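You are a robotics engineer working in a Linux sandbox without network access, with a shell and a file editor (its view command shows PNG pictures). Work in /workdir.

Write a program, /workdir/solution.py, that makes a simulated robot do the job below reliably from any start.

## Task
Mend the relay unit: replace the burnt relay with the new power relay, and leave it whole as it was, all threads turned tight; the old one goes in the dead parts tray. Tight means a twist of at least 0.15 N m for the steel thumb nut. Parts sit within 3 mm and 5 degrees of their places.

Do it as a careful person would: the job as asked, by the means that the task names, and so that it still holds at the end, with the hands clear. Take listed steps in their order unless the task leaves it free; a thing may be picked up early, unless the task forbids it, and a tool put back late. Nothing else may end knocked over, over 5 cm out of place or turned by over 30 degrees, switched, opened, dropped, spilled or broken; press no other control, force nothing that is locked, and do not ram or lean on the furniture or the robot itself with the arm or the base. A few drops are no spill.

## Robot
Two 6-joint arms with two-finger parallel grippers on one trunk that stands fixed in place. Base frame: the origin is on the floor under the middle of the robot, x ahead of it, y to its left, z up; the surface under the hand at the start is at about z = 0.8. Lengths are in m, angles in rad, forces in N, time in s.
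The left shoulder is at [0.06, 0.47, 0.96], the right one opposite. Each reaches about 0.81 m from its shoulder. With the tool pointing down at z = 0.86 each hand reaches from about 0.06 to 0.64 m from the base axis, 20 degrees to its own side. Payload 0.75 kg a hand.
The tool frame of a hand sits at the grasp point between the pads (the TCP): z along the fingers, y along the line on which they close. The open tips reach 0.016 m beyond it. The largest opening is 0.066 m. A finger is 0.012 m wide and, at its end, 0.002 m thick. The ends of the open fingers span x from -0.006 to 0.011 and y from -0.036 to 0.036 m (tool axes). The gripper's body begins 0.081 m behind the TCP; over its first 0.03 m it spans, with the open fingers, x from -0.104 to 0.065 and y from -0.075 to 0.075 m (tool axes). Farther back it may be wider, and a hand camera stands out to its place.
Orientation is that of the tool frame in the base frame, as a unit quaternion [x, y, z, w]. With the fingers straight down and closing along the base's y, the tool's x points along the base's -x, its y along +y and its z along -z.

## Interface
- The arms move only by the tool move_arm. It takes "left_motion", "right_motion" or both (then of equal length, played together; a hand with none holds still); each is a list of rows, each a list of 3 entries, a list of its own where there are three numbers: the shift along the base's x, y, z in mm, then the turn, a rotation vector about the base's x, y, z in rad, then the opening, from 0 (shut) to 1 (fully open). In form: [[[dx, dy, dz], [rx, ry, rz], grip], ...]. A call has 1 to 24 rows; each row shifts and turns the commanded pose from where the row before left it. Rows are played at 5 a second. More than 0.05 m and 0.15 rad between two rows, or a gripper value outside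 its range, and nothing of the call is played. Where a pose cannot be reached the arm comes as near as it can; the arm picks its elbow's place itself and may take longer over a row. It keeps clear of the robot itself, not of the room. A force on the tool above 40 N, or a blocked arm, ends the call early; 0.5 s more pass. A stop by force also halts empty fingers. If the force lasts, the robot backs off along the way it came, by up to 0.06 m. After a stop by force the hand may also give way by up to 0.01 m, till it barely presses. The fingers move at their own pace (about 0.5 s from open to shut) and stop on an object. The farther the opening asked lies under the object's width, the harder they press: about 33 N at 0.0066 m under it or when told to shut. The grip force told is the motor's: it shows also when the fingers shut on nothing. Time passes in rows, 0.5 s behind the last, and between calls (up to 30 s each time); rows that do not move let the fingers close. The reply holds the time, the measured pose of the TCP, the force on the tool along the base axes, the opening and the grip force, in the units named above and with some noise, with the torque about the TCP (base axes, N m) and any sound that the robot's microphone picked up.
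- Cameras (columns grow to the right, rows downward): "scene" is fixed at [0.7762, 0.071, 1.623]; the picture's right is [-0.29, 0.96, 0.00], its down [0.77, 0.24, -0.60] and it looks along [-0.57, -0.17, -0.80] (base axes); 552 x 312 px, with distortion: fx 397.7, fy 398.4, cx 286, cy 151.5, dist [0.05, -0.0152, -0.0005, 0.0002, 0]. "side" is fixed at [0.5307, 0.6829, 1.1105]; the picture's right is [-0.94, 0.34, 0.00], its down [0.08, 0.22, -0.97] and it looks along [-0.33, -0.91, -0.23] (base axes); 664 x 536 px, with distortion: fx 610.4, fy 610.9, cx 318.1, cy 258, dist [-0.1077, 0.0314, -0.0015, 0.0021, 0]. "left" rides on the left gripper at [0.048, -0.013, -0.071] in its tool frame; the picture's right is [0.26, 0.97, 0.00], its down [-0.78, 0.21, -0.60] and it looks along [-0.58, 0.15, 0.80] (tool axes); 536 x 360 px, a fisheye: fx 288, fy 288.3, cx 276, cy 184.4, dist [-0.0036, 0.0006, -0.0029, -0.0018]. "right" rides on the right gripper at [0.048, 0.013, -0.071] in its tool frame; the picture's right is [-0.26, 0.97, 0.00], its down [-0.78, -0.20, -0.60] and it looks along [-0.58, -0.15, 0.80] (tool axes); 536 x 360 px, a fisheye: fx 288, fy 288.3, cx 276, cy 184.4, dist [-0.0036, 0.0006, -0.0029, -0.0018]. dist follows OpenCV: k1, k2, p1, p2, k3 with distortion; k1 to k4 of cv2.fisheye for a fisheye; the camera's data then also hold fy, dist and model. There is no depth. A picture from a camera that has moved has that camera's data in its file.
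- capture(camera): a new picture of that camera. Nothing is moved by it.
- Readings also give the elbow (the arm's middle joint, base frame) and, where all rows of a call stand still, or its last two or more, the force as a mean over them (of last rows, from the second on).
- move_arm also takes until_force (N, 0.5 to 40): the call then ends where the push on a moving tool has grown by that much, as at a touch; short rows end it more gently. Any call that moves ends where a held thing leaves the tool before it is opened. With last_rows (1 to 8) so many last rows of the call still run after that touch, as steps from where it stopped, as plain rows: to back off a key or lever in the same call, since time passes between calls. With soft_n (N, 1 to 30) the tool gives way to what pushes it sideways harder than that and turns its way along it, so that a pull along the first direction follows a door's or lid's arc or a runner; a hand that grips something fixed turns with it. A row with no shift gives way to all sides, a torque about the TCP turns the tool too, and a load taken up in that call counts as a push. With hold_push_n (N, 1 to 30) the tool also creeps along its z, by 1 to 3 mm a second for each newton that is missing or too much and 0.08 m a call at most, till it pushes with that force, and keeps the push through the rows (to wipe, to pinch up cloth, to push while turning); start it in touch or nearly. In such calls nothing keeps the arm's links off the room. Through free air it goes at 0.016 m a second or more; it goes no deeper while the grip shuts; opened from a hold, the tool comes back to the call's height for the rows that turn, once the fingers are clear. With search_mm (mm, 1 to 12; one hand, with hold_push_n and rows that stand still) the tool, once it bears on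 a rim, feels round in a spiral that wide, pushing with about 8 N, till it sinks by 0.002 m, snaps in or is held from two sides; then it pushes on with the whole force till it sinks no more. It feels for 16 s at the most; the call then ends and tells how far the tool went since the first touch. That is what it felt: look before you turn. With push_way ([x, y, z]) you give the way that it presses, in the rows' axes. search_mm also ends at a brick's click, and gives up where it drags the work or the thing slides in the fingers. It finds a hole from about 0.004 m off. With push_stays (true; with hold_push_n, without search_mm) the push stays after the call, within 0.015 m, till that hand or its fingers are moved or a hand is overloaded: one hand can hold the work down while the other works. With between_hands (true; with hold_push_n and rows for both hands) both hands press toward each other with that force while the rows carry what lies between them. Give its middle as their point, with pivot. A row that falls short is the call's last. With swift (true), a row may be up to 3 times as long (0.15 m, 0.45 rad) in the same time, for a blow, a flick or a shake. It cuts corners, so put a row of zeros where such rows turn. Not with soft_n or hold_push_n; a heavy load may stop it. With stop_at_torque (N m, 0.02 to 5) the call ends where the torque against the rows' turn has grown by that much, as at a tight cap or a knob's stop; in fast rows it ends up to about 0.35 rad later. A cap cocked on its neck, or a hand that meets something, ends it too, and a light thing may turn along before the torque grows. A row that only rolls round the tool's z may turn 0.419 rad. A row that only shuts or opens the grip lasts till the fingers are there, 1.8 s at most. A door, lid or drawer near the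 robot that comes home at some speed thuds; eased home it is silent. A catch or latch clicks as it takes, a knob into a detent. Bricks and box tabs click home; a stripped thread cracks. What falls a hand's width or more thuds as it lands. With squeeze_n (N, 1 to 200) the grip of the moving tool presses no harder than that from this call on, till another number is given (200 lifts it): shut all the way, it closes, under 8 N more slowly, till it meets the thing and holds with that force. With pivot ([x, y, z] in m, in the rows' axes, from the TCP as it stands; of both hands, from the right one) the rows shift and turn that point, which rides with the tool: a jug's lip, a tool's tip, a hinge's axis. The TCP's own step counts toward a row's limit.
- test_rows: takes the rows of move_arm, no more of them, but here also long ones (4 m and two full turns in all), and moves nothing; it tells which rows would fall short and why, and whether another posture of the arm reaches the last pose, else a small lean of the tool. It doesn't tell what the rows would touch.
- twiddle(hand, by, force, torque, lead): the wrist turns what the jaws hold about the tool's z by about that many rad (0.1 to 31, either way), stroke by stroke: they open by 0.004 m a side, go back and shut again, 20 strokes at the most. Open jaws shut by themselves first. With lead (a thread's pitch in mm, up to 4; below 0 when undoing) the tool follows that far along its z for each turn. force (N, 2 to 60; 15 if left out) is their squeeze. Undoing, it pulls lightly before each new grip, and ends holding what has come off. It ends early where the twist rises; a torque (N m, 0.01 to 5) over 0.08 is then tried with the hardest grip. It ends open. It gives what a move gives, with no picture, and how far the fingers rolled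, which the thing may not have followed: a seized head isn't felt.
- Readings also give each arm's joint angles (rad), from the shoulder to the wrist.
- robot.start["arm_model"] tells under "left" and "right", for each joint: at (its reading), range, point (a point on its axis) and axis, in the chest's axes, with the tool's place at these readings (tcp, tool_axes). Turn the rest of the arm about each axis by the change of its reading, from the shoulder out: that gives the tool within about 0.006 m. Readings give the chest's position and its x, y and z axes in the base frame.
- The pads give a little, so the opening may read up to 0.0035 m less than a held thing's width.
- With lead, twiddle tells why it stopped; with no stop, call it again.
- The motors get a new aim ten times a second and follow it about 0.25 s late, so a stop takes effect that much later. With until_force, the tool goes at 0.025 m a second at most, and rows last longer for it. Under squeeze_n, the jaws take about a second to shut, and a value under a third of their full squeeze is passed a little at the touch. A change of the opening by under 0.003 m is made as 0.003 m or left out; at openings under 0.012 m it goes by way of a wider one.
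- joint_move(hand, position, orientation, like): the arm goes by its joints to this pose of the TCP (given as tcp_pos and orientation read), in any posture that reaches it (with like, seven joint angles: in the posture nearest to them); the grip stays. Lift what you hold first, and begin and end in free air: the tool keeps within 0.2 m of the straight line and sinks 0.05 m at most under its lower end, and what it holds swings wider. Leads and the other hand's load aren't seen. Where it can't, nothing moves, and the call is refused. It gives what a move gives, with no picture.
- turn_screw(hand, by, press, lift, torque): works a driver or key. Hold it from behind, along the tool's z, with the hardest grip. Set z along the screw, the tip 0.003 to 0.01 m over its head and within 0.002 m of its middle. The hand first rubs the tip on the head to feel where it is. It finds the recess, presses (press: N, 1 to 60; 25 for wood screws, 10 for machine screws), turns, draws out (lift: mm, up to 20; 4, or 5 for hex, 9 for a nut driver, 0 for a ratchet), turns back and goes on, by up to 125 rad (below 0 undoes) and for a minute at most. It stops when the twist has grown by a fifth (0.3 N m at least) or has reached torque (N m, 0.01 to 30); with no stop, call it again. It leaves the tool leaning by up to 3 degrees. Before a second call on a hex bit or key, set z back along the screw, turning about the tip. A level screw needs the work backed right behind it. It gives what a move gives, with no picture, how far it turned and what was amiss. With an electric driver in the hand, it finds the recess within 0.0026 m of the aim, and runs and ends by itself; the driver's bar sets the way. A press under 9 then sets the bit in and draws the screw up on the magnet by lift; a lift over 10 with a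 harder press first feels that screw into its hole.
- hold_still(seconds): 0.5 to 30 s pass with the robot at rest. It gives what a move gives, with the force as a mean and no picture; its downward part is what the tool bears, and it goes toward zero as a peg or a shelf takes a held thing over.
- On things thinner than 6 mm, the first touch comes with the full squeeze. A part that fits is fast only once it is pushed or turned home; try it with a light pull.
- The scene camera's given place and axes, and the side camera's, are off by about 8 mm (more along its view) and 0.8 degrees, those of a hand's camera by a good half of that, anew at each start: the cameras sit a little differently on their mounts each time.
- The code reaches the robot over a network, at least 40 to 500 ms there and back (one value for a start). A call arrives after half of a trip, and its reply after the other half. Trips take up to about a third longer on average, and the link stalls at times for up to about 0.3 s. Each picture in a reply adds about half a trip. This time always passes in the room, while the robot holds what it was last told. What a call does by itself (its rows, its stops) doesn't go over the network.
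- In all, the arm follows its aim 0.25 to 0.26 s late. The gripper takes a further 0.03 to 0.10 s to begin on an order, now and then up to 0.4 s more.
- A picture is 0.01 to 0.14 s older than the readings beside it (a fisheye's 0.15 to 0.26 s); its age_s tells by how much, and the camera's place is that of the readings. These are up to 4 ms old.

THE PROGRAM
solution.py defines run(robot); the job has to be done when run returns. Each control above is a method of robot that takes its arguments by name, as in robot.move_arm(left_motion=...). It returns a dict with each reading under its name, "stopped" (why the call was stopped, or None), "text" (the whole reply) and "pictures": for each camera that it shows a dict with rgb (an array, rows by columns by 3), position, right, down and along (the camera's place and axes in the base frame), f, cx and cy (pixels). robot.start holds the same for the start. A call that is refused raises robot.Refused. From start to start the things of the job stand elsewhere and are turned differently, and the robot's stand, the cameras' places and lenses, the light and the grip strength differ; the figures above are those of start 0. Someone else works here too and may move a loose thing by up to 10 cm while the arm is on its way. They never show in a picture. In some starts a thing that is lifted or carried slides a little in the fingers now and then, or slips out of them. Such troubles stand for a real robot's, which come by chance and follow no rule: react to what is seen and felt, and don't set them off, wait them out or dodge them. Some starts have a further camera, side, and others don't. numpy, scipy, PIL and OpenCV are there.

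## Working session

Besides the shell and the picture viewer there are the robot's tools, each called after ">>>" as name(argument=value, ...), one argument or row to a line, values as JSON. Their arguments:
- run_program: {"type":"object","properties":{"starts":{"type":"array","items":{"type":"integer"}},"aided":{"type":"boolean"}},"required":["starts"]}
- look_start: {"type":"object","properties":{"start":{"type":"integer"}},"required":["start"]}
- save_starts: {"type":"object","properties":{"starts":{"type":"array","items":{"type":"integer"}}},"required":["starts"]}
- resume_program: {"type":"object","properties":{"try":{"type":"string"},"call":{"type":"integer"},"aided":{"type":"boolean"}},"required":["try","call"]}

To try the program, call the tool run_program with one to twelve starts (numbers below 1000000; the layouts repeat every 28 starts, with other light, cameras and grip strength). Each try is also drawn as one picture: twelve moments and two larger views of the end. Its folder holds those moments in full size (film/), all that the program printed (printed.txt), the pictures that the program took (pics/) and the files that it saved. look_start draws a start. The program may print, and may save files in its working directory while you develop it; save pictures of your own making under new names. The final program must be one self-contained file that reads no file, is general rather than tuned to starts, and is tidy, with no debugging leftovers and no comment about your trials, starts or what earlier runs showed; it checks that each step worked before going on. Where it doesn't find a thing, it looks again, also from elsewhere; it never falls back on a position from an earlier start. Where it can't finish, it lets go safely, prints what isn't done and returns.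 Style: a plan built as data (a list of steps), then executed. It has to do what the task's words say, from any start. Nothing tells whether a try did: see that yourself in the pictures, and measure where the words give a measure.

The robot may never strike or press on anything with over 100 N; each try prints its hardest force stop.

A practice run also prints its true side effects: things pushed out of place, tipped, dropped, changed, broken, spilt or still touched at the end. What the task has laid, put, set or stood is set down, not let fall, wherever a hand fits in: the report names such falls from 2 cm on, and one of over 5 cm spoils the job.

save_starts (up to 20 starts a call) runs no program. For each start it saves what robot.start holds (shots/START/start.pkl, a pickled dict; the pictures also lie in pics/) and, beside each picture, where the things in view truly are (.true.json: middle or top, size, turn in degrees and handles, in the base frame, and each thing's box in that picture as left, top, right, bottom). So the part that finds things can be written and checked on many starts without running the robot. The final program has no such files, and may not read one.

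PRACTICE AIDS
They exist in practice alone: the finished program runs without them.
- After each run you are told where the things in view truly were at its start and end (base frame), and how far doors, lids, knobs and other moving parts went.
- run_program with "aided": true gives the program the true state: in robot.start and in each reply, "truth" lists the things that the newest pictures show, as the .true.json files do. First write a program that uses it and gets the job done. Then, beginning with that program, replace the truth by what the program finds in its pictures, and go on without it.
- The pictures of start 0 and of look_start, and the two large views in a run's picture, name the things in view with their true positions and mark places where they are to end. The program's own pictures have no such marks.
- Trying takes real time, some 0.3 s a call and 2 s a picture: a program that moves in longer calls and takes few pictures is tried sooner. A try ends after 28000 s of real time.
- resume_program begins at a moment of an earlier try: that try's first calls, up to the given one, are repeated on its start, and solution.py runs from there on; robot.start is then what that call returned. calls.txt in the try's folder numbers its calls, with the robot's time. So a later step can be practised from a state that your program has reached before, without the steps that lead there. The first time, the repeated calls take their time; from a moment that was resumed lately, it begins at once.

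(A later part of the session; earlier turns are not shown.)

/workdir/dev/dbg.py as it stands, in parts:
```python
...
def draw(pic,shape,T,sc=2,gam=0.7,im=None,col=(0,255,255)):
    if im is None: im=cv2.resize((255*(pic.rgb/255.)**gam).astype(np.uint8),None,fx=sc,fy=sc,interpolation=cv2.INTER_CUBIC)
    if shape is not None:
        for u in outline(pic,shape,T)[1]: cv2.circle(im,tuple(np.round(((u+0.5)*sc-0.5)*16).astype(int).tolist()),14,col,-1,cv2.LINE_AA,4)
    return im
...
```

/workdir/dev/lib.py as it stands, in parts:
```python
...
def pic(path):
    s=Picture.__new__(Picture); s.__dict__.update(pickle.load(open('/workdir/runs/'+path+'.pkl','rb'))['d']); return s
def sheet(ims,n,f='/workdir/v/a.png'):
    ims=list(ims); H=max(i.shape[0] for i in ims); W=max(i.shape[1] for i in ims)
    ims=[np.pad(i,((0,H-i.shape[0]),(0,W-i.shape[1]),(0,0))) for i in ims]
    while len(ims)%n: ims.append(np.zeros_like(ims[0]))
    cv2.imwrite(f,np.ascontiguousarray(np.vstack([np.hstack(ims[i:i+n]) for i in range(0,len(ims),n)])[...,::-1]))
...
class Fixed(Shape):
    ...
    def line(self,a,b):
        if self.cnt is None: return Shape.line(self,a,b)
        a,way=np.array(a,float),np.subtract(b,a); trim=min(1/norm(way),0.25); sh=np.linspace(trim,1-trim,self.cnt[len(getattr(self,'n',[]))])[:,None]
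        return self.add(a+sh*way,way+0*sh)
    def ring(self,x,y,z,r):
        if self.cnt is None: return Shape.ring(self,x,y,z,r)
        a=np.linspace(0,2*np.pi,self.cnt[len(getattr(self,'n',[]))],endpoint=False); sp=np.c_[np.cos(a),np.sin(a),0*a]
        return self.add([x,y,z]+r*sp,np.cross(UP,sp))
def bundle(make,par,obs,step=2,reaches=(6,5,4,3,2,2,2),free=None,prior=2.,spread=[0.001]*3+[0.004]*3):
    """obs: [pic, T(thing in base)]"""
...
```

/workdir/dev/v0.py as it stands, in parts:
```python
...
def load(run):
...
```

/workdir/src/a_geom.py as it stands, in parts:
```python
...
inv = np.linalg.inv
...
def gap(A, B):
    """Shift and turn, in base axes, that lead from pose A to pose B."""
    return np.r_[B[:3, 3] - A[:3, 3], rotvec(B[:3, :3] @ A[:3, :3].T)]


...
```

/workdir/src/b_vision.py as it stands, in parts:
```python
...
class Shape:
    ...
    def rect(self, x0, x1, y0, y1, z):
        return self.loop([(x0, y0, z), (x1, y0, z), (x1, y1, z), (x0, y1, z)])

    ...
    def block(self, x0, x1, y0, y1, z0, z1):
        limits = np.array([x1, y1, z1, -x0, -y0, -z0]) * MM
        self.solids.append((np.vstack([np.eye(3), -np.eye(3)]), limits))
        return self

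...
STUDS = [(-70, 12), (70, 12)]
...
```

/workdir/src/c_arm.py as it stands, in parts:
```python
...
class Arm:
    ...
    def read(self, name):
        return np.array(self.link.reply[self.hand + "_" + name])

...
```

```bash
cd /workdir && ls dev runs && for f in e4 e5 e6 e7 e8 e9; do echo "#### $f"; cat dev/$f.py; done; cat dev/pk.py
```

```text
dev:
an1.py
an10.py
an11.py
an2.py
an3.py
an4.py
an5.py
an6.py
an7.py
an8.py
an9.py
base0.py
bundle.py
dbg.py
e1.py
e2.py
e3.py
e4.py
e5.py
e6.py
e7.py
e8.py
e9.py
he005.pkl
kin.py
lib.py
pk.py
plot.py
res005.pkl
res005b.pkl
truth.py
v0.py

runs:
003_start3
005_start0
005_start1
005_start2
005_start4
005_start5
005_start7
006_start15
006_start44
007_start9
008_start15
009_start15
010_start15
011_start15
012_start15
013_start15
014_start15
015_start15
016_start15
017_start15
018_start15
019_start15
#### e4
def survey(A,U):
    A.grip=0.6; shots=[]
    for dx,dy,z,roll,lean in((-0.06,0,0.99,0,0),(-0.05,0,0.96,1.2,0),(-0.05,0,0.97,-1.2,0),(-0.09,0,1.0,0.3,0.3),(-0.02,0,0.98,-0.5,-0.25),(-0.03,0,0.95,0,0)):
        R=spin(roll); G=pose(R@rot([0,lean,0])@DOWN,np.r_[U[:2,3],z]+R@[dx,dy,0])
        A.follow(G); A.link.call('hold_still',seconds=0.5); shots.append(A.shoot(False))
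    A.mount,score=find_mount(shots,A.mount); P('mount',gap(A.read_mount,A.mount)*1000,score)
    shape=cover_shape(STUDS); S=[]
    for i,s in enumerate(shots):
        A.place(s); f=Fit(shape,[(s,np.eye(4))],align_cover(s,inv(s.pose)@U),[0.02]*3+[0.2]*3,(10,6,4,2.5,2)); P(i,f.score,f.count)
        im=draw(s,shape,f.pose,1); im[s.hidden]//=2; save('cal%d'%i,im)
        if f.score>0.6: S.append((s.joints,f.pose))
    U,res=calibrate(A,S,U,[0.001,0.001,0.02]); P('cal',np.degrees(A.offsets),gap(A.read_mount,A.mount)*1000,res)
    return U
def see_cover(A,U,nuts,tag):
    A.link.call('hold_still',seconds=0.5); s=A.shoot(); shape=cover_shape(nuts)
    f=Fit(shape,[(s,s.pose)],U,[0.003]*3+[0.004,0.004,0.02]); P(tag,'cover',gap(U,f.pose)*1000,f.score,f.count)
    save(tag,draw(s,shape,inv(s.pose)@f.pose)); return f.pose
def nuts(robot):
    return [(t['centre'],t['yaw'],t['tilt']) for t in things(robot.capture(camera='scene'),'steel thumb nut')]
def run(robot):
    L=Link(robot); A=Arm(L,'right'); B=Arm(L,'left')
    u=things(robot.start,'relay unit')[0]; U=pose(spin(np.radians(u['yaw'])),u['centre'][:2]+[0.8])
    B.follow(pose(DOWN,[0.25,0.4,1.08]))
    U=survey(A,U)
    n=apply(U,[0.07,0.012,0]); G=pose(DOWN,n+UP*0.125); A.grip=0.6
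    A.go(G,0.002); U=see_cover(A,U,STUDS,'n1'); n=apply(U,[0.07,0.012,0.1])
    P(A.go(pose(DOWN,n+UP*0.004),0.0005)); show(A,'at nut'); U=see_cover(A,U,STUDS,'n2')
    keep('s1',A=armstate(A),B=armstate(B),U=U)
    for i in range(6):
        L.call('twiddle',hand='right',by=-12,force=15,lead=-1); show(A,'tw'); P(nuts(robot)); robot.capture(camera='right')
        if 'come off' in L.reply['text'] or L.reply['right_grip_force']>3: break
    A.grip=0 if L.reply['right_grip_force']>3 else 0.6
    A.slide(UP*0.04); show(A,'up'); robot.capture(camera='right'); robot.capture(camera='side')
#### e5
def nuts(robot):
    r=robot.capture(camera='right')
    return [(t['centre'],t['yaw'],t['tilt']) for t in (things(r,'steel thumb nut')+things(r,'relay unit')) if t['centre'][1]<-0.1]
def level(A,p):
    T=A.tool; A.go(pose(rot(np.cross(T[:3,2],-UP))@T[:3,:3],p),0.0006)
def run(robot):
    d=pickle.load(open('/workdir/runs/013_start15/s1.pkl','rb')); L=Link(robot); A=restore(L,d['A']); U=d['U']; A.axis=A.read_pose()[:3,2]
    n=apply(U,[0.07,0.012,0.1]); z=0.903
    A.slide(UP*0.02); A.find_axis(2.7); P('b',(A.axis-A.read_pose()[:3,2])*1000); level(A,np.r_[n[:2],z]); P('b',(A.axis-A.read_pose()[:3,2])*1000)
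    for i in range(17):
        P('tilt',A.tool[:2,2]*1000,'err',(A.tool[:3,3]-np.r_[n[:2],z])*1000)
        A.settle(np.r_[n[:2],z],0.0008)
        A.grip=0.; A.play([np.zeros(6)]*3+A.rolls(-5.4,0.00086))
        z0=A.tool[2,3]; t=A.tool[:2,2]*1000
        A.slide(UP*0.003); z+=0.00086; P(i,t,'rise %.1f'%((A.tool[2,3]-z0)*1000),A.read('force'),A.width,nuts(robot))
        if A.tool[2,3]-z0>0.0018:
            P('free?'); A.slide(UP*0.02); show(A); P(nuts(robot)); robot.capture(camera='side'); break
        A.slide(UP*(z0-A.tool[2,3]-0.0003))
        A.grip=0.5; A.play([np.zeros(6)]*3+A.rolls(5.4))
    keep('s2',A=armstate(A),B=d['B'],U=U)
#### e6
def tr(robot,name,cam='right'):
    return [(t['centre'],t['yaw'],t['tilt']) for t in things(robot.capture(camera=cam),name)]
def level(A,p,tol=0.0006):
    T=A.tool; A.go(pose(rot(np.cross(T[:3,2],-UP))@T[:3,:3],p),tol)
def see_cover(A,U,nuts,tag):
    A.link.call('hold_still',seconds=0.5); s=A.shoot(); shape=cover_shape(nuts)
    f=Fit(shape,[(s,s.pose)],U,[0.005]*2+[0.001,0.004,0.004,0.05],(12,8,5,3,2,2)); P(tag,'cover',gap(U,f.pose)*1000,f.score,f.count)
    save(tag,draw(s,shape,inv(s.pose)@f.pose)); return f.pose
def down(A,p,z):
    A.go(pose(DOWN,[p[0],p[1],0.97])); A.go(pose(DOWN,[p[0],p[1],z+0.01]),0.002); show(A,'over')
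    for i in range(8):
        z0=A.tool[2,3]; A.slide(-UP*0.003); show(A,'d')
        if z0-A.tool[2,3]<0.0012 and A.read('force')[2]>3: break
    A.set_grip(0.04); A.slide(UP*0.06)
def run(robot):
    d=pickle.load(open('/workdir/runs/015_start15/s2.pkl','rb')); L=Link(robot); A=restore(L,d['A']); U=d['U']
    A.slide(UP*0.04); A.play(A.rolls(3.4)); down(A,[0.27,-0.41],0.818); P(tr(robot,'steel thumb nut'))
    A.go(pose(DOWN,[0.27,-0.41,0.97]))
    n=apply(U,[-0.07,0.012,0.1]); A.go(pose(DOWN,n+[-0.03,0,0.05])); U=see_cover(A,U,STUDS[:1],'a')
    A.go(pose(DOWN,n+UP*0.025)); A.find_axis(2.7); U=see_cover(A,U,STUDS[:1],'b'); n=apply(U,[-0.07,0.012,0.1]); z=0.903
    level(A,np.r_[n[:2],z])
    for i in range(9):
        P('tilt',A.tool[:2,2]*1000,'err',(A.tool[:3,3]-np.r_[n[:2],z])*1000)
        A.settle(np.r_[n[:2],z],0.001)
        A.grip=0.; A.play([np.zeros(6)]*3+A.rolls(-5.5,0.00086)); z+=0.00086; show(A,'t')
        if i<8: A.grip=0.5; A.play([np.zeros(6)]*3+A.rolls(5.5))
    for i in range(4): A.slide(UP*0.002); show(A,'pull')
    P(tr(robot,'steel thumb nut'),tr(robot,'relay unit'))
    A.slide(UP*0.06); A.play(A.rolls(3.4)); down(A,[0.33,-0.41],0.818); P(tr(robot,'steel thumb nut'))
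    A.go(pose(DOWN,[0.33,-0.41,0.97])); A.grip=0.5
    R=spin(heading(U)+np.pi/2)@DOWN
    for k,(off,RR) in enumerate((([-0.04,-0.05,0.06],R),([-0.04,0.03,0.06],R))):
        A.go(pose(RR,apply(U,[0,0,0.1])+off)); U=see_cover(A,U,[],'c%d'%k)
    R=spin(heading(U)+np.pi)@DOWN
    A.go(pose(R,apply(U,[0,0,0.14]))); U=see_cover(A,U,[],'d'); A.go(pose(R,apply(U,[0,0,0.105])),0.0007); U=see_cover(A,U,[],'e')
    A.set_grip(0); show(A,'gripped'); keep('s3',A=armstate(A),B=d['B'],U=U); P(tr(robot,'unit cover'))
    for i in range(5): A.slide(UP*0.004); show(A,'lift')
    P(tr(robot,'unit cover')); A.slide(UP*0.08); show(A,'lift');P(tr(robot,'unit cover','side'))
    A.go(pose(R,[0.36,-0.56,1.0])); P(tr(robot,'unit cover')); A.go(pose(R,[0.36,-0.56,0.895]))
    for i in range(8):
        z0=A.tool[2,3]; A.slide(-UP*0.004); show(A,'d')
        if z0-A.tool[2,3]<0.0015 and A.read('force')[2]>1: break
    A.set_grip(0.04); A.slide(UP*0.1); P(tr(robot,'unit cover'))
    A.grip=1.0
    for k,(dx,dy,z,roll) in enumerate(((-0.06,0,0.98,0),(-0.03,0,0.93,0),(-0.03,0,0.93,1.57),(-0.03,0,0.93,-1.57),(-0.03,0,0.95,2.9))):
        R=spin(roll); A.go(pose(R@DOWN,np.r_[U[:2,3],z]+R@[dx,dy,0])); L.call('hold_still',seconds=0.5); s=A.shoot(); keep('in%d'%k,d=s.__dict__)
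    A.go(pose(DOWN,[0.3,-0.35,1.05]))
    for c in('scene','side'): r=robot.capture(camera=c); P([t for t in r['truth'] if 'relay' in t['name'] or 'unit' in t['name']])
    keep('s4',A=armstate(A),B=d['B'],U=U)
#### e7
def tr(robot,name,cam='right'):
    return [(t['centre'],t['yaw'],t['tilt']) for t in things(robot.capture(camera=cam),name)]
def run(robot):
    d=pickle.load(open('/workdir/runs/016_start15/s3.pkl','rb')); L=Link(robot); A=restore(L,d['A']); U=d['U']
    R=spin(heading(U)+np.pi)@DOWN
    for i in range(9):
        r=A.slide(UP*0.012,step=0.006); show(A,'lift'); P(tr(robot,'unit cover'))
        if r['stopped']: return
    robot.capture(camera='side')
    A.go(pose(R,[0.36,-0.56,1.0])); P(tr(robot,'unit cover'))
    if A.width<0.005: return
    A.go(pose(R,[0.36,-0.56,0.895]))
    for i in range(8):
        z0=A.tool[2,3]; A.slide(-UP*0.004); show(A,'d')
        if z0-A.tool[2,3]<0.0015 and A.read('force')[2]>1: break
    A.set_grip(0.04); A.slide(UP*0.1); P(tr(robot,'unit cover'))
    A.grip=1.0
    for k,(dx,dy,z,roll) in enumerate(((-0.06,0,0.98,0),(-0.03,0,0.93,0),(-0.03,0,0.93,1.57),(-0.03,0,0.93,-1.57),(-0.03,0,0.95,2.9))):
        R=spin(roll); A.go(pose(R@DOWN,np.r_[U[:2,3],z]+R@[dx,dy,0])); L.call('hold_still',seconds=0.5); s=A.shoot(); keep('in%d'%k,d=s.__dict__)
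    A.go(pose(DOWN,[0.3,-0.35,1.05]))
    for c in('scene','side'): r=robot.capture(camera=c); P([t for t in r['truth'] if 'relay' in t['name'] or 'unit' in t['name']])
    keep('s4',A=armstate(A),B=d['B'],U=U)
#### e8
def tr(robot,name,cam='right'):
    r=robot.capture(camera=cam)
    return [(t['centre'],t['yaw'],t['tilt']) for n in name for t in things(r,n)]
def run(robot):
    d=pickle.load(open('/workdir/runs/017_start15/s4.pkl','rb')); L=Link(robot); A=restore(L,d['A']); B=restore(L,d['B']); B.axis=-UP; U=d['U']
    R=spin(heading(U)+np.pi)@DOWN; A.grip=0.55; n=0
    def snap(A,tag):
        L.call('hold_still',seconds=0.5); s=A.shoot(); keep(tag,d=s.__dict__)
    p=apply(U,[0,-0.0285,0.075])
    A.go(pose(R,p+UP*0.06)); snap(A,'p0'); A.go(pose(R,p+UP*0.025),0.002); snap(A,'p1'); A.go(pose(R,p),0.0007); snap(A,'p2')
    A.set_grip(0); show(A,'grip'); snap(A,'p3'); keep('s5',A=armstate(A),B=d['B'],U=U)
    z0=A.tool[2,3]
    for i in range(14):
        A.slide(UP*0.002); show(A,'pull')
        if i%3==2: P(tr(robot,['burnt relay','relay unit']))
        if A.tool[2,3]>z0+0.016: break
    A.slide(UP*0.03,step=0.006); snap(A,'p4'); A.slide(UP*0.04,step=0.01); P(tr(robot,['burnt relay','relay unit'],'side'))
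    for k,(dx,dy,z,roll) in enumerate(((-0.06,0.0,0.96,0),(-0.045,0.035,0.95,1.57),(-0.045,0.0,0.95,-1.57))):
        Rr=spin(roll); A.go(pose(Rr@DOWN,np.r_[p[:2],z]+Rr@[dx,dy,0])); snap(A,'q%d'%k)
    keep('s6',A=armstate(A),B=d['B'],U=U)
    G=pose(rot([1.5,0,0])@spin(np.pi/2)@DOWN,[0.33,-0.1,1.08]); A.go(pose(spin(np.pi/2)@DOWN,[0.3,-0.2,1.08])); A.go(G); show(A,'shown')
    B.go(pose(DOWN,[0.29,0.1,1.1])); B.go(pose(rot([-1.2,0,0])@spin(-np.pi/2)@DOWN,[0.33,0.04,1.09])); show(B,'left'); snap(B,'l0')
    B.go(pose(rot([-1.2,0,0])@spin(-np.pi/2)@DOWN,[0.33,-0.005,1.09])); snap(B,'l1'); robot.capture(camera='scene'); robot.capture(camera='side')
#### e9
def tr(robot,name,cam='right'):
    r=robot.capture(camera=cam)
    return [(t['centre'],t['yaw'],t['tilt']) for n in name for t in things(r,n)]
def run(robot):
    d=pickle.load(open('/workdir/runs/018_start15/s5.pkl','rb')); L=Link(robot); A=restore(L,d['A']); U=d['U']
    z0=A.tool[2,3]; Z=np.zeros(6)
    def pull(f):
        for i in range(4):
            if A.read('force')[2]<-f or A.tool[2,3]>z0+0.012: break
            A.play([np.r_[0,0,0.0016,0,0,0],Z])
    def rock(ax,a):
        w=U[:3,ax]*a; piv=np.array([0,0,-0.035]); return np.r_[piv-rot(w)@piv,w]
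    for ax,a in ((0,0.05),(0,0.1),(1,0.06),(1,0.12),(2,0.08)):
        for k in range(2):
            pull(9)
            for sg in(1,-1):
                s=rock(ax,a*sg); A.play([s/2,s/2,Z]); show(A,'rock %d %g'%(ax,a*sg)); A.play([-s/2,-s/2,Z])
        show(A,'mid'); P(tr(robot,['burnt relay','relay unit']))
        if A.tool[2,3]>z0+0.012: return
    for i in range(25):
        A.play([np.r_[0,0,0.003,0,0,0],Z]); show(A,'pull')
        if i%3==2: P(tr(robot,['burnt relay','relay unit']))
        if A.read('force')[2]>-7: break
    P(tr(robot,['burnt relay','relay unit']))
import pickle,cv2,numpy as np,sys
n=int(sys.argv[1]); sc=float(sys.argv[2])
ims=[pickle.load(open(f'{k}.pkl','rb'))['d']['rgb'][...,::-1] for k in sys.argv[3:]]
ims=[cv2.resize((255*(i/255.)**0.8).astype(np.uint8),None,fx=sc,fy=sc,interpolation=cv2.INTER_CUBIC) for i in ims]
while len(ims)%n: ims.append(ims[0]*0)
cv2.imwrite('/workdir/v/a.png',np.vstack([np.hstack(ims[i:i+n]) for i in range(0,len(ims),n)]))
```

View /workdir/start0/pics/000_scene.png

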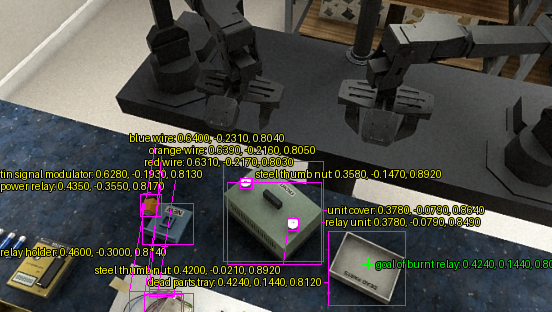

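```bash
cd /workdir/runs/018_start15 && ls; cat log.txt | cut -c1-200 | head -40; python3 ../../dev/pk.py 2 1.5 p4 q0 q1 q2
```

```text
calls.txt
film
film.png
l0.pkl
l1.pkl
log.txt
p0.pkl
p1.pkl
p2.pkl
p3.pkl
p4.pkl
pics
printed.txt
q0.pkl
q1.pkl
q2.pkl
s5.pkl
s6.pkl
solution.py
grip t 467.1 p [ 295.3  -107.91  874.78] F [-3.5, -5.3, 0.5] T [0.07, 0.1, -0.03] w 0.0227 32.7 roll -0.478 None []
pull t 469.6 p [ 295.2  -107.9   874.88] F [-3.6, -4.8, -6.7] T [0.24, -0.1, -0.02] w 0.0227 32.9 roll -0.478 None []
pull t 470.6 p [ 295.   -108.    874.88] F [-3.6, -5.0, -12.8] T [0.33, -0.18, 0.02] w 0.0227 33.6 roll -0.478 None []
pull t 471.6 p [ 294.66 -108.69  876.31] F [-3.7, -4.5, -13.8] T [0.3, -0.12, 0.12] w 0.0227 32.7 roll -0.48 None []
[([0.292, -0.11, 0.856], -101.0, 1), ([0.32, -0.116, 0.849], -100.0, 1)]
pull t 472.9 p [ 294.94 -108.78  877.99] F [-2.8, -4.5, -15.0] T [0.34, -0.17, 0.13] w 0.0227 33.2 roll -0.48 None []
pull t 473.9 p [ 294.83 -108.98  878.48] F [-1.7, -3.5, -15.6] T [0.32, -0.2, 0.2] w 0.0227 33.1 roll -0.48 None []
pull t 475.0 p [ 294.71 -109.27  879.34] F [-0.1, -3.3, -16.7] T [0.24, -0.28, 0.18] w 0.0227 32.8 roll -0.485 None []
[([0.293, -0.111, 0.859], -100.0, 1), ([0.321, -0.116, 0.851], -100.0, 2)]
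pull t 476.3 p [ 295.41 -109.36  880.54] F [-1.7, -4.4, -16.8] T [0.25, -0.24, 0.23] w 0.0227 33.4 roll -0.487 None []
pull t 477.3 p [ 295.59 -109.45  881.81] F [-0.6, -3.3, -17.8] T [0.28, -0.28, 0.2] w 0.0227 33.2 roll -0.487 None []
pull t 478.4 p [ 295.39 -109.75  882.1 ] F [1.0, -2.0, -18.8] T [0.26, -0.26, 0.23] w 0.0227 33.1 roll -0.489 None []
[([0.293, -0.112, 0.862], -100.0, 1), ([0.321, -0.117, 0.852], -99.0, 4)]
pull t 479.6 p [ 295.67 -109.64  883.08] F [0.5, -2.1, -18.7] T [0.29, -0.2, 0.28] w 0.0227 33.0 roll -0.49 None []
pull t 480.6 p [ 295.67 -109.94  883.97] F [2.3, -1.4, -18.7] T [0.28, -0.19, 0.3] w 0.0227 32.9 roll -0.49 None []
pull t 481.7 p [ 296.05 -110.13  885.74] F [0.6, -1.8, -19.4] T [0.3, -0.18, 0.27] w 0.0227 32.5 roll -0.49 None []
[([0.294, -0.113, 0.866], -100.0, 2), ([0.322, -0.118, 0.854], -99.0, 6)]
pull t 482.9 p [ 296.05 -110.23  886.14] F [2.9, 0.5, -20.5] T [0.3, -0.24, 0.26] w 0.0227 32.6 roll -0.49 None []
pull t 484.0 p [ 295.94 -110.33  887.22] F [2.9, 0.2, -20.5] T [0.28, -0.29, 0.25] w 0.0227 33.0 roll -0.49 None []
[([0.296, -0.107, 0.952], -100.0, 1), ([0.308, -0.119, 0.849], -100.0, 0)]
shown t 520.3 p [ 331.68  -98.91 1080.62] F [0.5, 0.4, 2.7] T [-0.17, 0.04, -0.07] w 0.0227 32.8 roll -2.272 None []
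left t 528.6 p [ 328.4   39.2 1084.6] F [-5.7, 4.6, 0.4] T [0.06, -0.01, 0.1] w 0.0659 0.1 roll -1.637 None []
```

View /workdir/v/a.png

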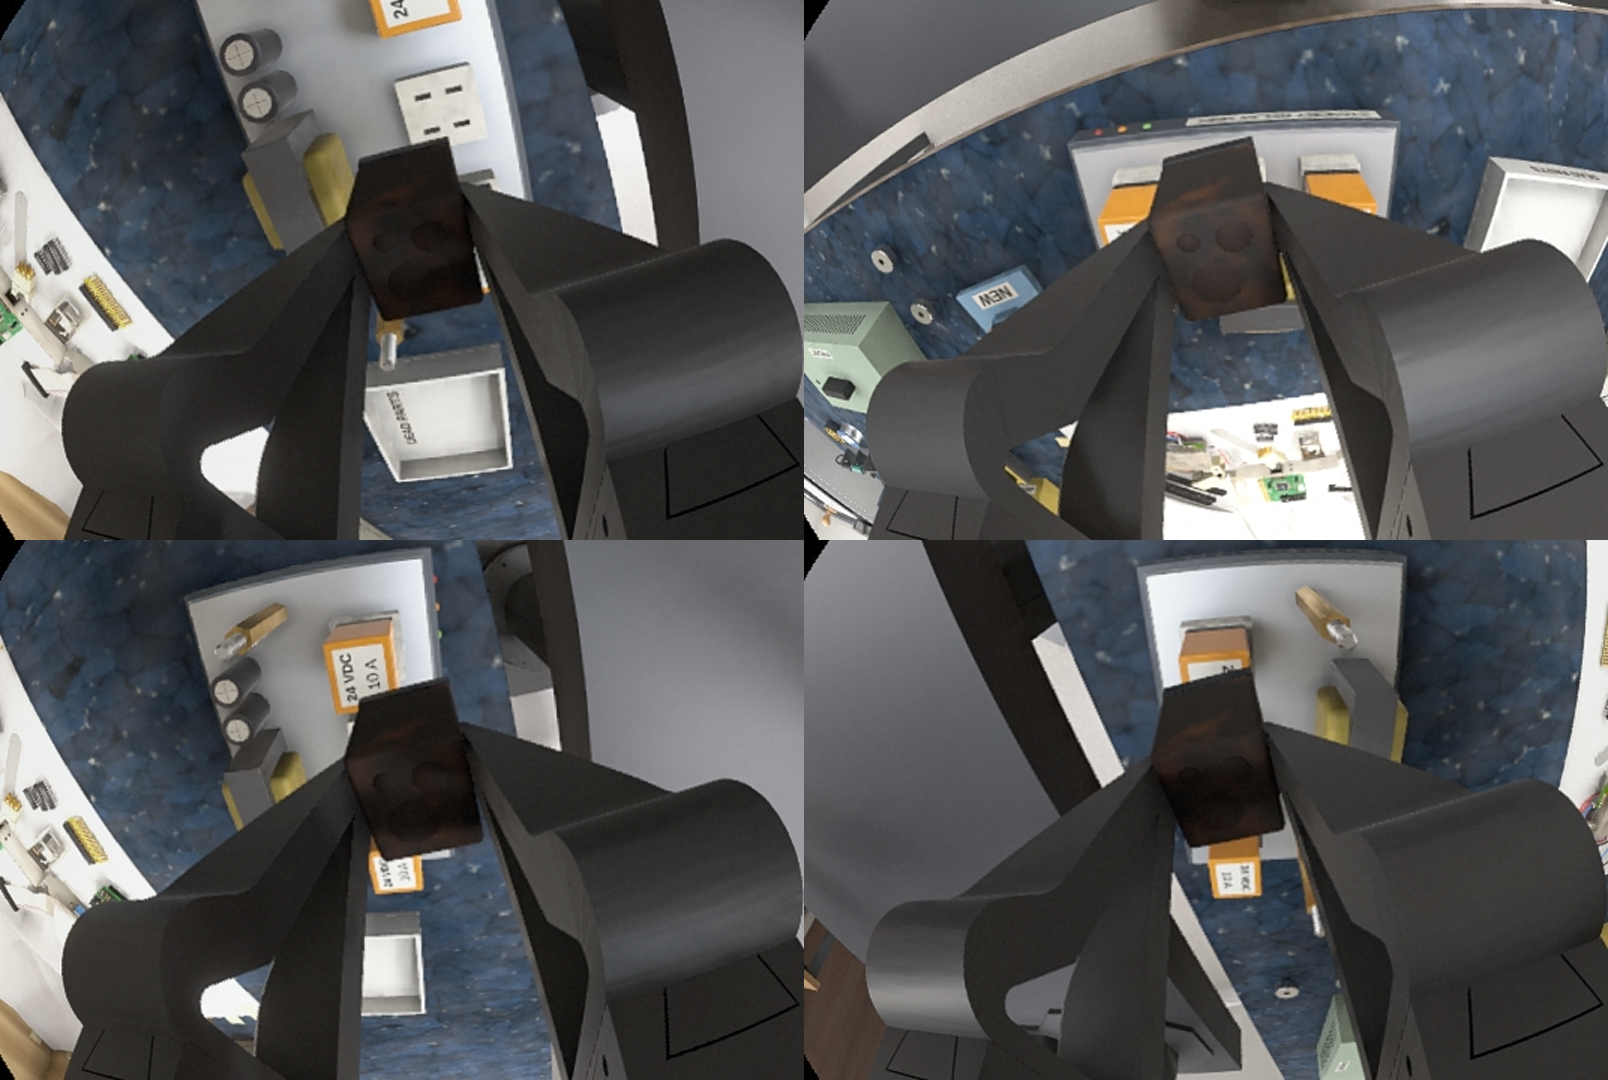

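```bash
cd /workdir/runs/017_start15 && cat log.txt | tail -3 | cut -c1-1500; python3 ../../dev/pk.py 2 1.5 in0 in1 in2 in3 in4
```

```text
[([0.357, -0.565, 0.84], -101.0, 0)]
[{'name': 'relay unit', 'centre': [0.321, -0.115, 0.849], 'size': [0.18, 0.12, 0.098], 'yaw': -101.0, 'tilt': 0, 'foot_top_z': [0.8, 0.898]}, {'name': 'unit cover', 'centre': [0.357, -0.565, 0.84], 'size': [0.18, 0.12, 0.081], 'yaw': -101.0, 'tilt': 0, 'foot_top_z': [0.8, 0.881]}, {'name': 'power relay', 'centre': [0.302, -0.062, 0.855], 'size': [0.028, 0.024, 0.045], 'yaw': -101.0, 'tilt': 0, 'foot_top_z': [0.832, 0.877]}, {'name': 'power relay', 'centre': [0.36, -0.317, 0.833], 'size': [0.028, 0.024, 0.045], 'yaw': -83.0, 'tilt': 0, 'foot_top_z': [0.811, 0.856]}, {'name': 'power relay', 'centre': [0.284, -0.157, 0.855], 'size': [0.028, 0.024, 0.045], 'yaw': -101.0, 'tilt': 0, 'foot_top_z': [0.832, 0.877]}, {'name': 'burnt relay', 'centre': [0.293, -0.11, 0.855], 'size': [0.028, 0.024, 0.045], 'yaw': -101.0, 'tilt': 0, 'foot_top_z': [0.832, 0.877]}, {'name': 'relay holder', 'centre': [0.358, -0.318, 0.814], 'size': [0.08, 0.08, 0.028], 'yaw': -83.0, 'tilt': 0, 'foot_top_z': [0.8, 0.828]}]
[{'name': 'relay unit', 'centre': [0.321, -0.115, 0.849], 'size': [0.18, 0.12, 0.098], 'yaw': -101.0, 'tilt': 0, 'foot_top_z': [0.8, 0.898]}, {'name': 'unit cover', 'centre': [0.357, -0.565, 0.84], 'size': [0.18, 0.12, 0.081], 'yaw': -101.0, 'tilt': 0, 'foot_top_z': [0.8, 0.881]}, {'name': 'power relay', 'centre': [0.302, -0.062, 0.855], 'size': [0.028, 0.024, 0.045], 'yaw': -101.0, 'tilt': 0, 'foot_top_z': [0.832, 0.877]}, {'name': 'power relay', 'centre': [0.36, -0.317, 0.833], 'size': [0.028, 0.024, 0.045], 'yaw': -83.0, 'tilt': 0, 'foot_top_z': [0.811, 0.856]}, {'name': 'power relay', 'centre': [0.284, -0.157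, 0.855], 'size': [0.028, 0.024, 0.045], 'yaw': -101.0, 'tilt': 0, 'foot_top_z': [0.832, 0.877]}, {'name': 'burnt relay', 'centre': [0.293, -0.11, 0.855], 'size': [0.028, 0.024, 0.045], 'yaw': -101.0, 'tilt': 0, 'foot_top_z': [0.832, 0.877]}, {'name': 'relay holder', 'centre': [0.358, -0.318, 0.814], 'size': [0.08, 0.08, 0.028], 'yaw': -83.0, 'tilt': 0, 'foot_top_z': [0.8, 0.828]}]
```

View /workdir/v/a.png

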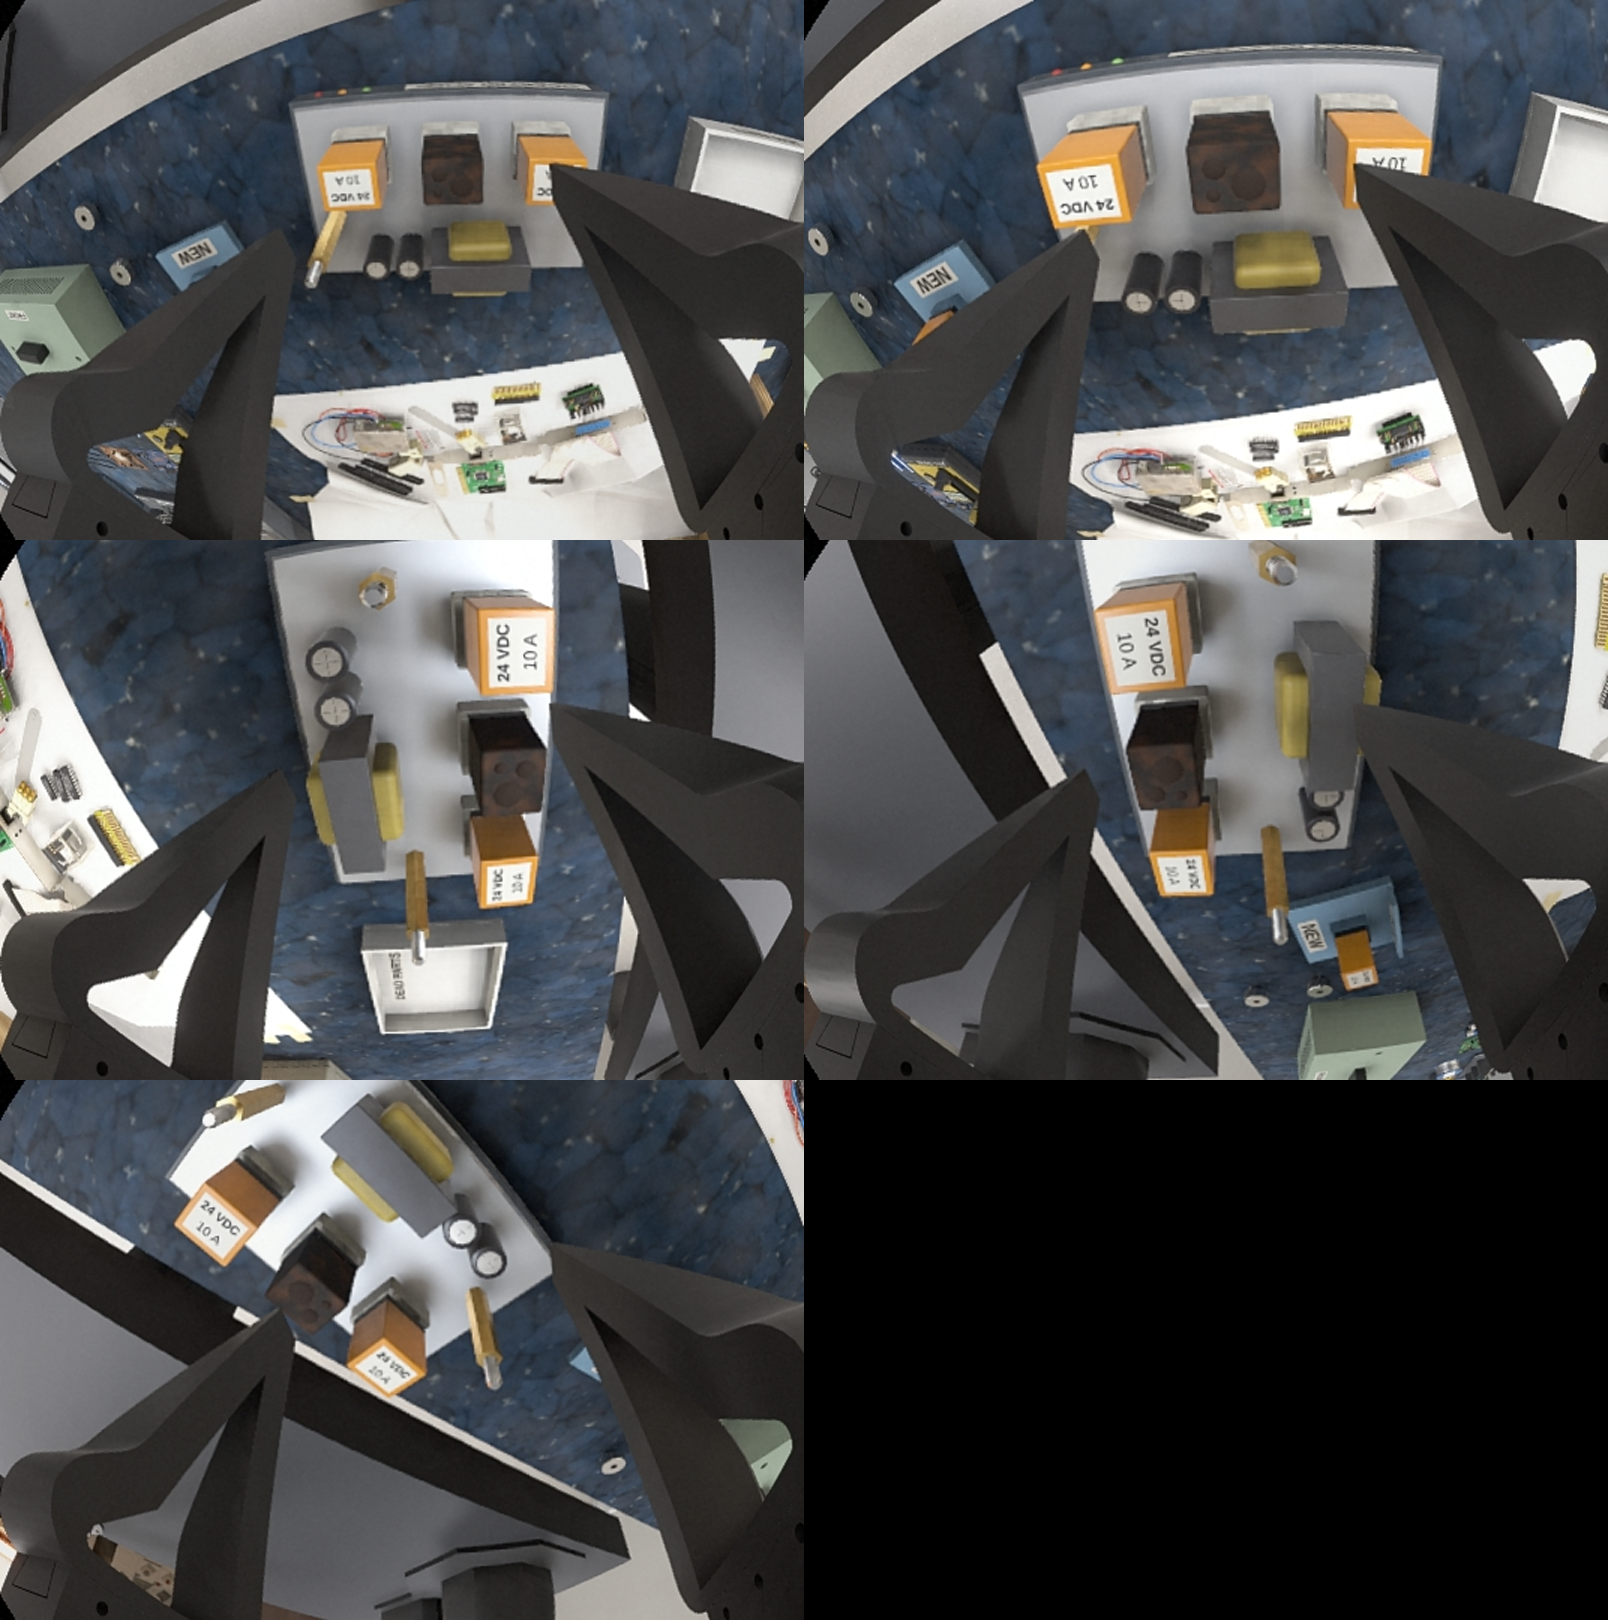

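```bash
cd /workdir && cat > dev/an12.py <<'E'
exec(open('/workdir/dev/lib.py').read())
U=pickle.load(open('/workdir/runs/017_start15/s4.pkl','rb'))['U']
obs=[[pic('017_start15/in%d'%i),U.copy()] for i in range(5)]+[[pic('018_start15/p%d'%i),U.copy()] for i in range(3)]
par=dict(px=87,py=57,pz=26,ry=-28,rp=48,rx=14,rw=12,rz=77,rb=44,lx=10.5,ly=9.5,sx=17,sy=15,sz=40,tx0=-42,tx1=10,ty0=28,ty1=46,tz=65,c1=26,c2=42,cy=36,cz=54,cr=5,sr=3,st=98,bx=90,by=60,bz=24)
def make(m,p):
    g=type('o',(),p)
    m.rect(-g.px,g.px,-g.py,g.py,g.pz).block(-g.px,g.px,-g.py,g.py,0,g.pz)
    for k in (-1,0,1):
        x=k*g.rp
        m.rect(x-g.rx,x+g.rx,g.ry-g.rw,g.ry+g.rw,g.rz).block(x-g.rx,x+g.rx,g.ry-g.rw,g.ry+g.rw,g.sz,g.rz)
        for a in(-1,1):
            for b in (-1,1): m.line((x+a*g.rx,g.ry+b*g.rw,46),(x+a*g.rx,g.ry+b*g.rw,g.rz))
        if k: m.rect(x-g.lx,x+g.lx,g.ry-g.ly,g.ry+g.ly,g.rz+0.1)
        m.rect(x-g.sx,x+g.sx,g.ry-g.sy,g.ry+g.sy,g.pz).block(x-g.sx,x+g.sx,g.ry-g.sy,g.ry+g.sy,g.pz-1,g.sz)
        m.rect(x-g.sx,x+g.sx,g.ry-g.sy,g.ry+g.sy,g.sz)
    m.rect(g.tx0,g.tx1,g.ty0,g.ty1,g.tz).block(g.tx0,g.tx1,g.ty0,g.ty1,g.pz,g.tz)
    for c in (g.c1,g.c2): m.ring(c,g.cy,g.cz,g.cr)
    for x,y in STUDS: m.ring(x,y,g.st,g.sr)
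free=[k for k in par if k not in('rb','bx','by','bz','rp')]
par,m=bundle(make,par,obs,free=free,prior=3,reaches=(8,7,6,5,4,3,2,2,2))
for o in obs: print(gap(U,o[1])*1000)
sheet([draw(o[0],m,inv(o[0].pose)@o[1],2.5)[:560,200:1100] for o in obs[1:5]+obs[6:8]],2)
pickle.dump((par,[o[1] for o in obs]),open('/workdir/dev/open.pkl','wb'))
E
time python3 dev/an12.py
```

```text
[0.85 0.86 0.81 0.81 0.84 0.87 0.87 0.79] px=85.16(0.04) py=55.21(0.02) pz=29.39(0.29) ry=-28.10(0.02) rx=13.70(0.01) rw=11.78(0.01) rz=77.19(0.28) lx=11.04(0.02) ly=9.07(0.01) sx=15.10(0.02) sy=14.94(0.01) sz=40.93(0.29) tx0=-41.05(0.05) tx1=12.84(0.04) ty0=23.00(0.04) ty1=43.49(0.06) tz=70.74(0.28) c1=26.04(0.04) c2=45.01(0.04) cy=34.01(0.04) cz=57.23(0.29) cr=5.40(0.02) sr=2.91(0.03) st=96.95(0.28)
[-0.18 -0.89 -0.31 -1.09  3.37 -0.01]
[ 0.13 -1.04  0.08 -0.33  1.52 -1.67]
[-0.06 -0.29  0.04 -1.03 -1.34 -0.73]
[ 0.21 -0.8   0.57  4.11  0.28 -0.6 ]
[-0.3  -0.15  0.02  3.22  0.13  0.47]
[-0.07 -0.71 -0.06 -1.68  0.69 -0.99]
[ 0.23 -0.88  0.05 -3.    2.54 -2.33]
[-0.13 -0.82  0.19 -2.53  3.02 -2.28]
real	0m2.798s
user	0m2.790s
sys	0m0.185s
```

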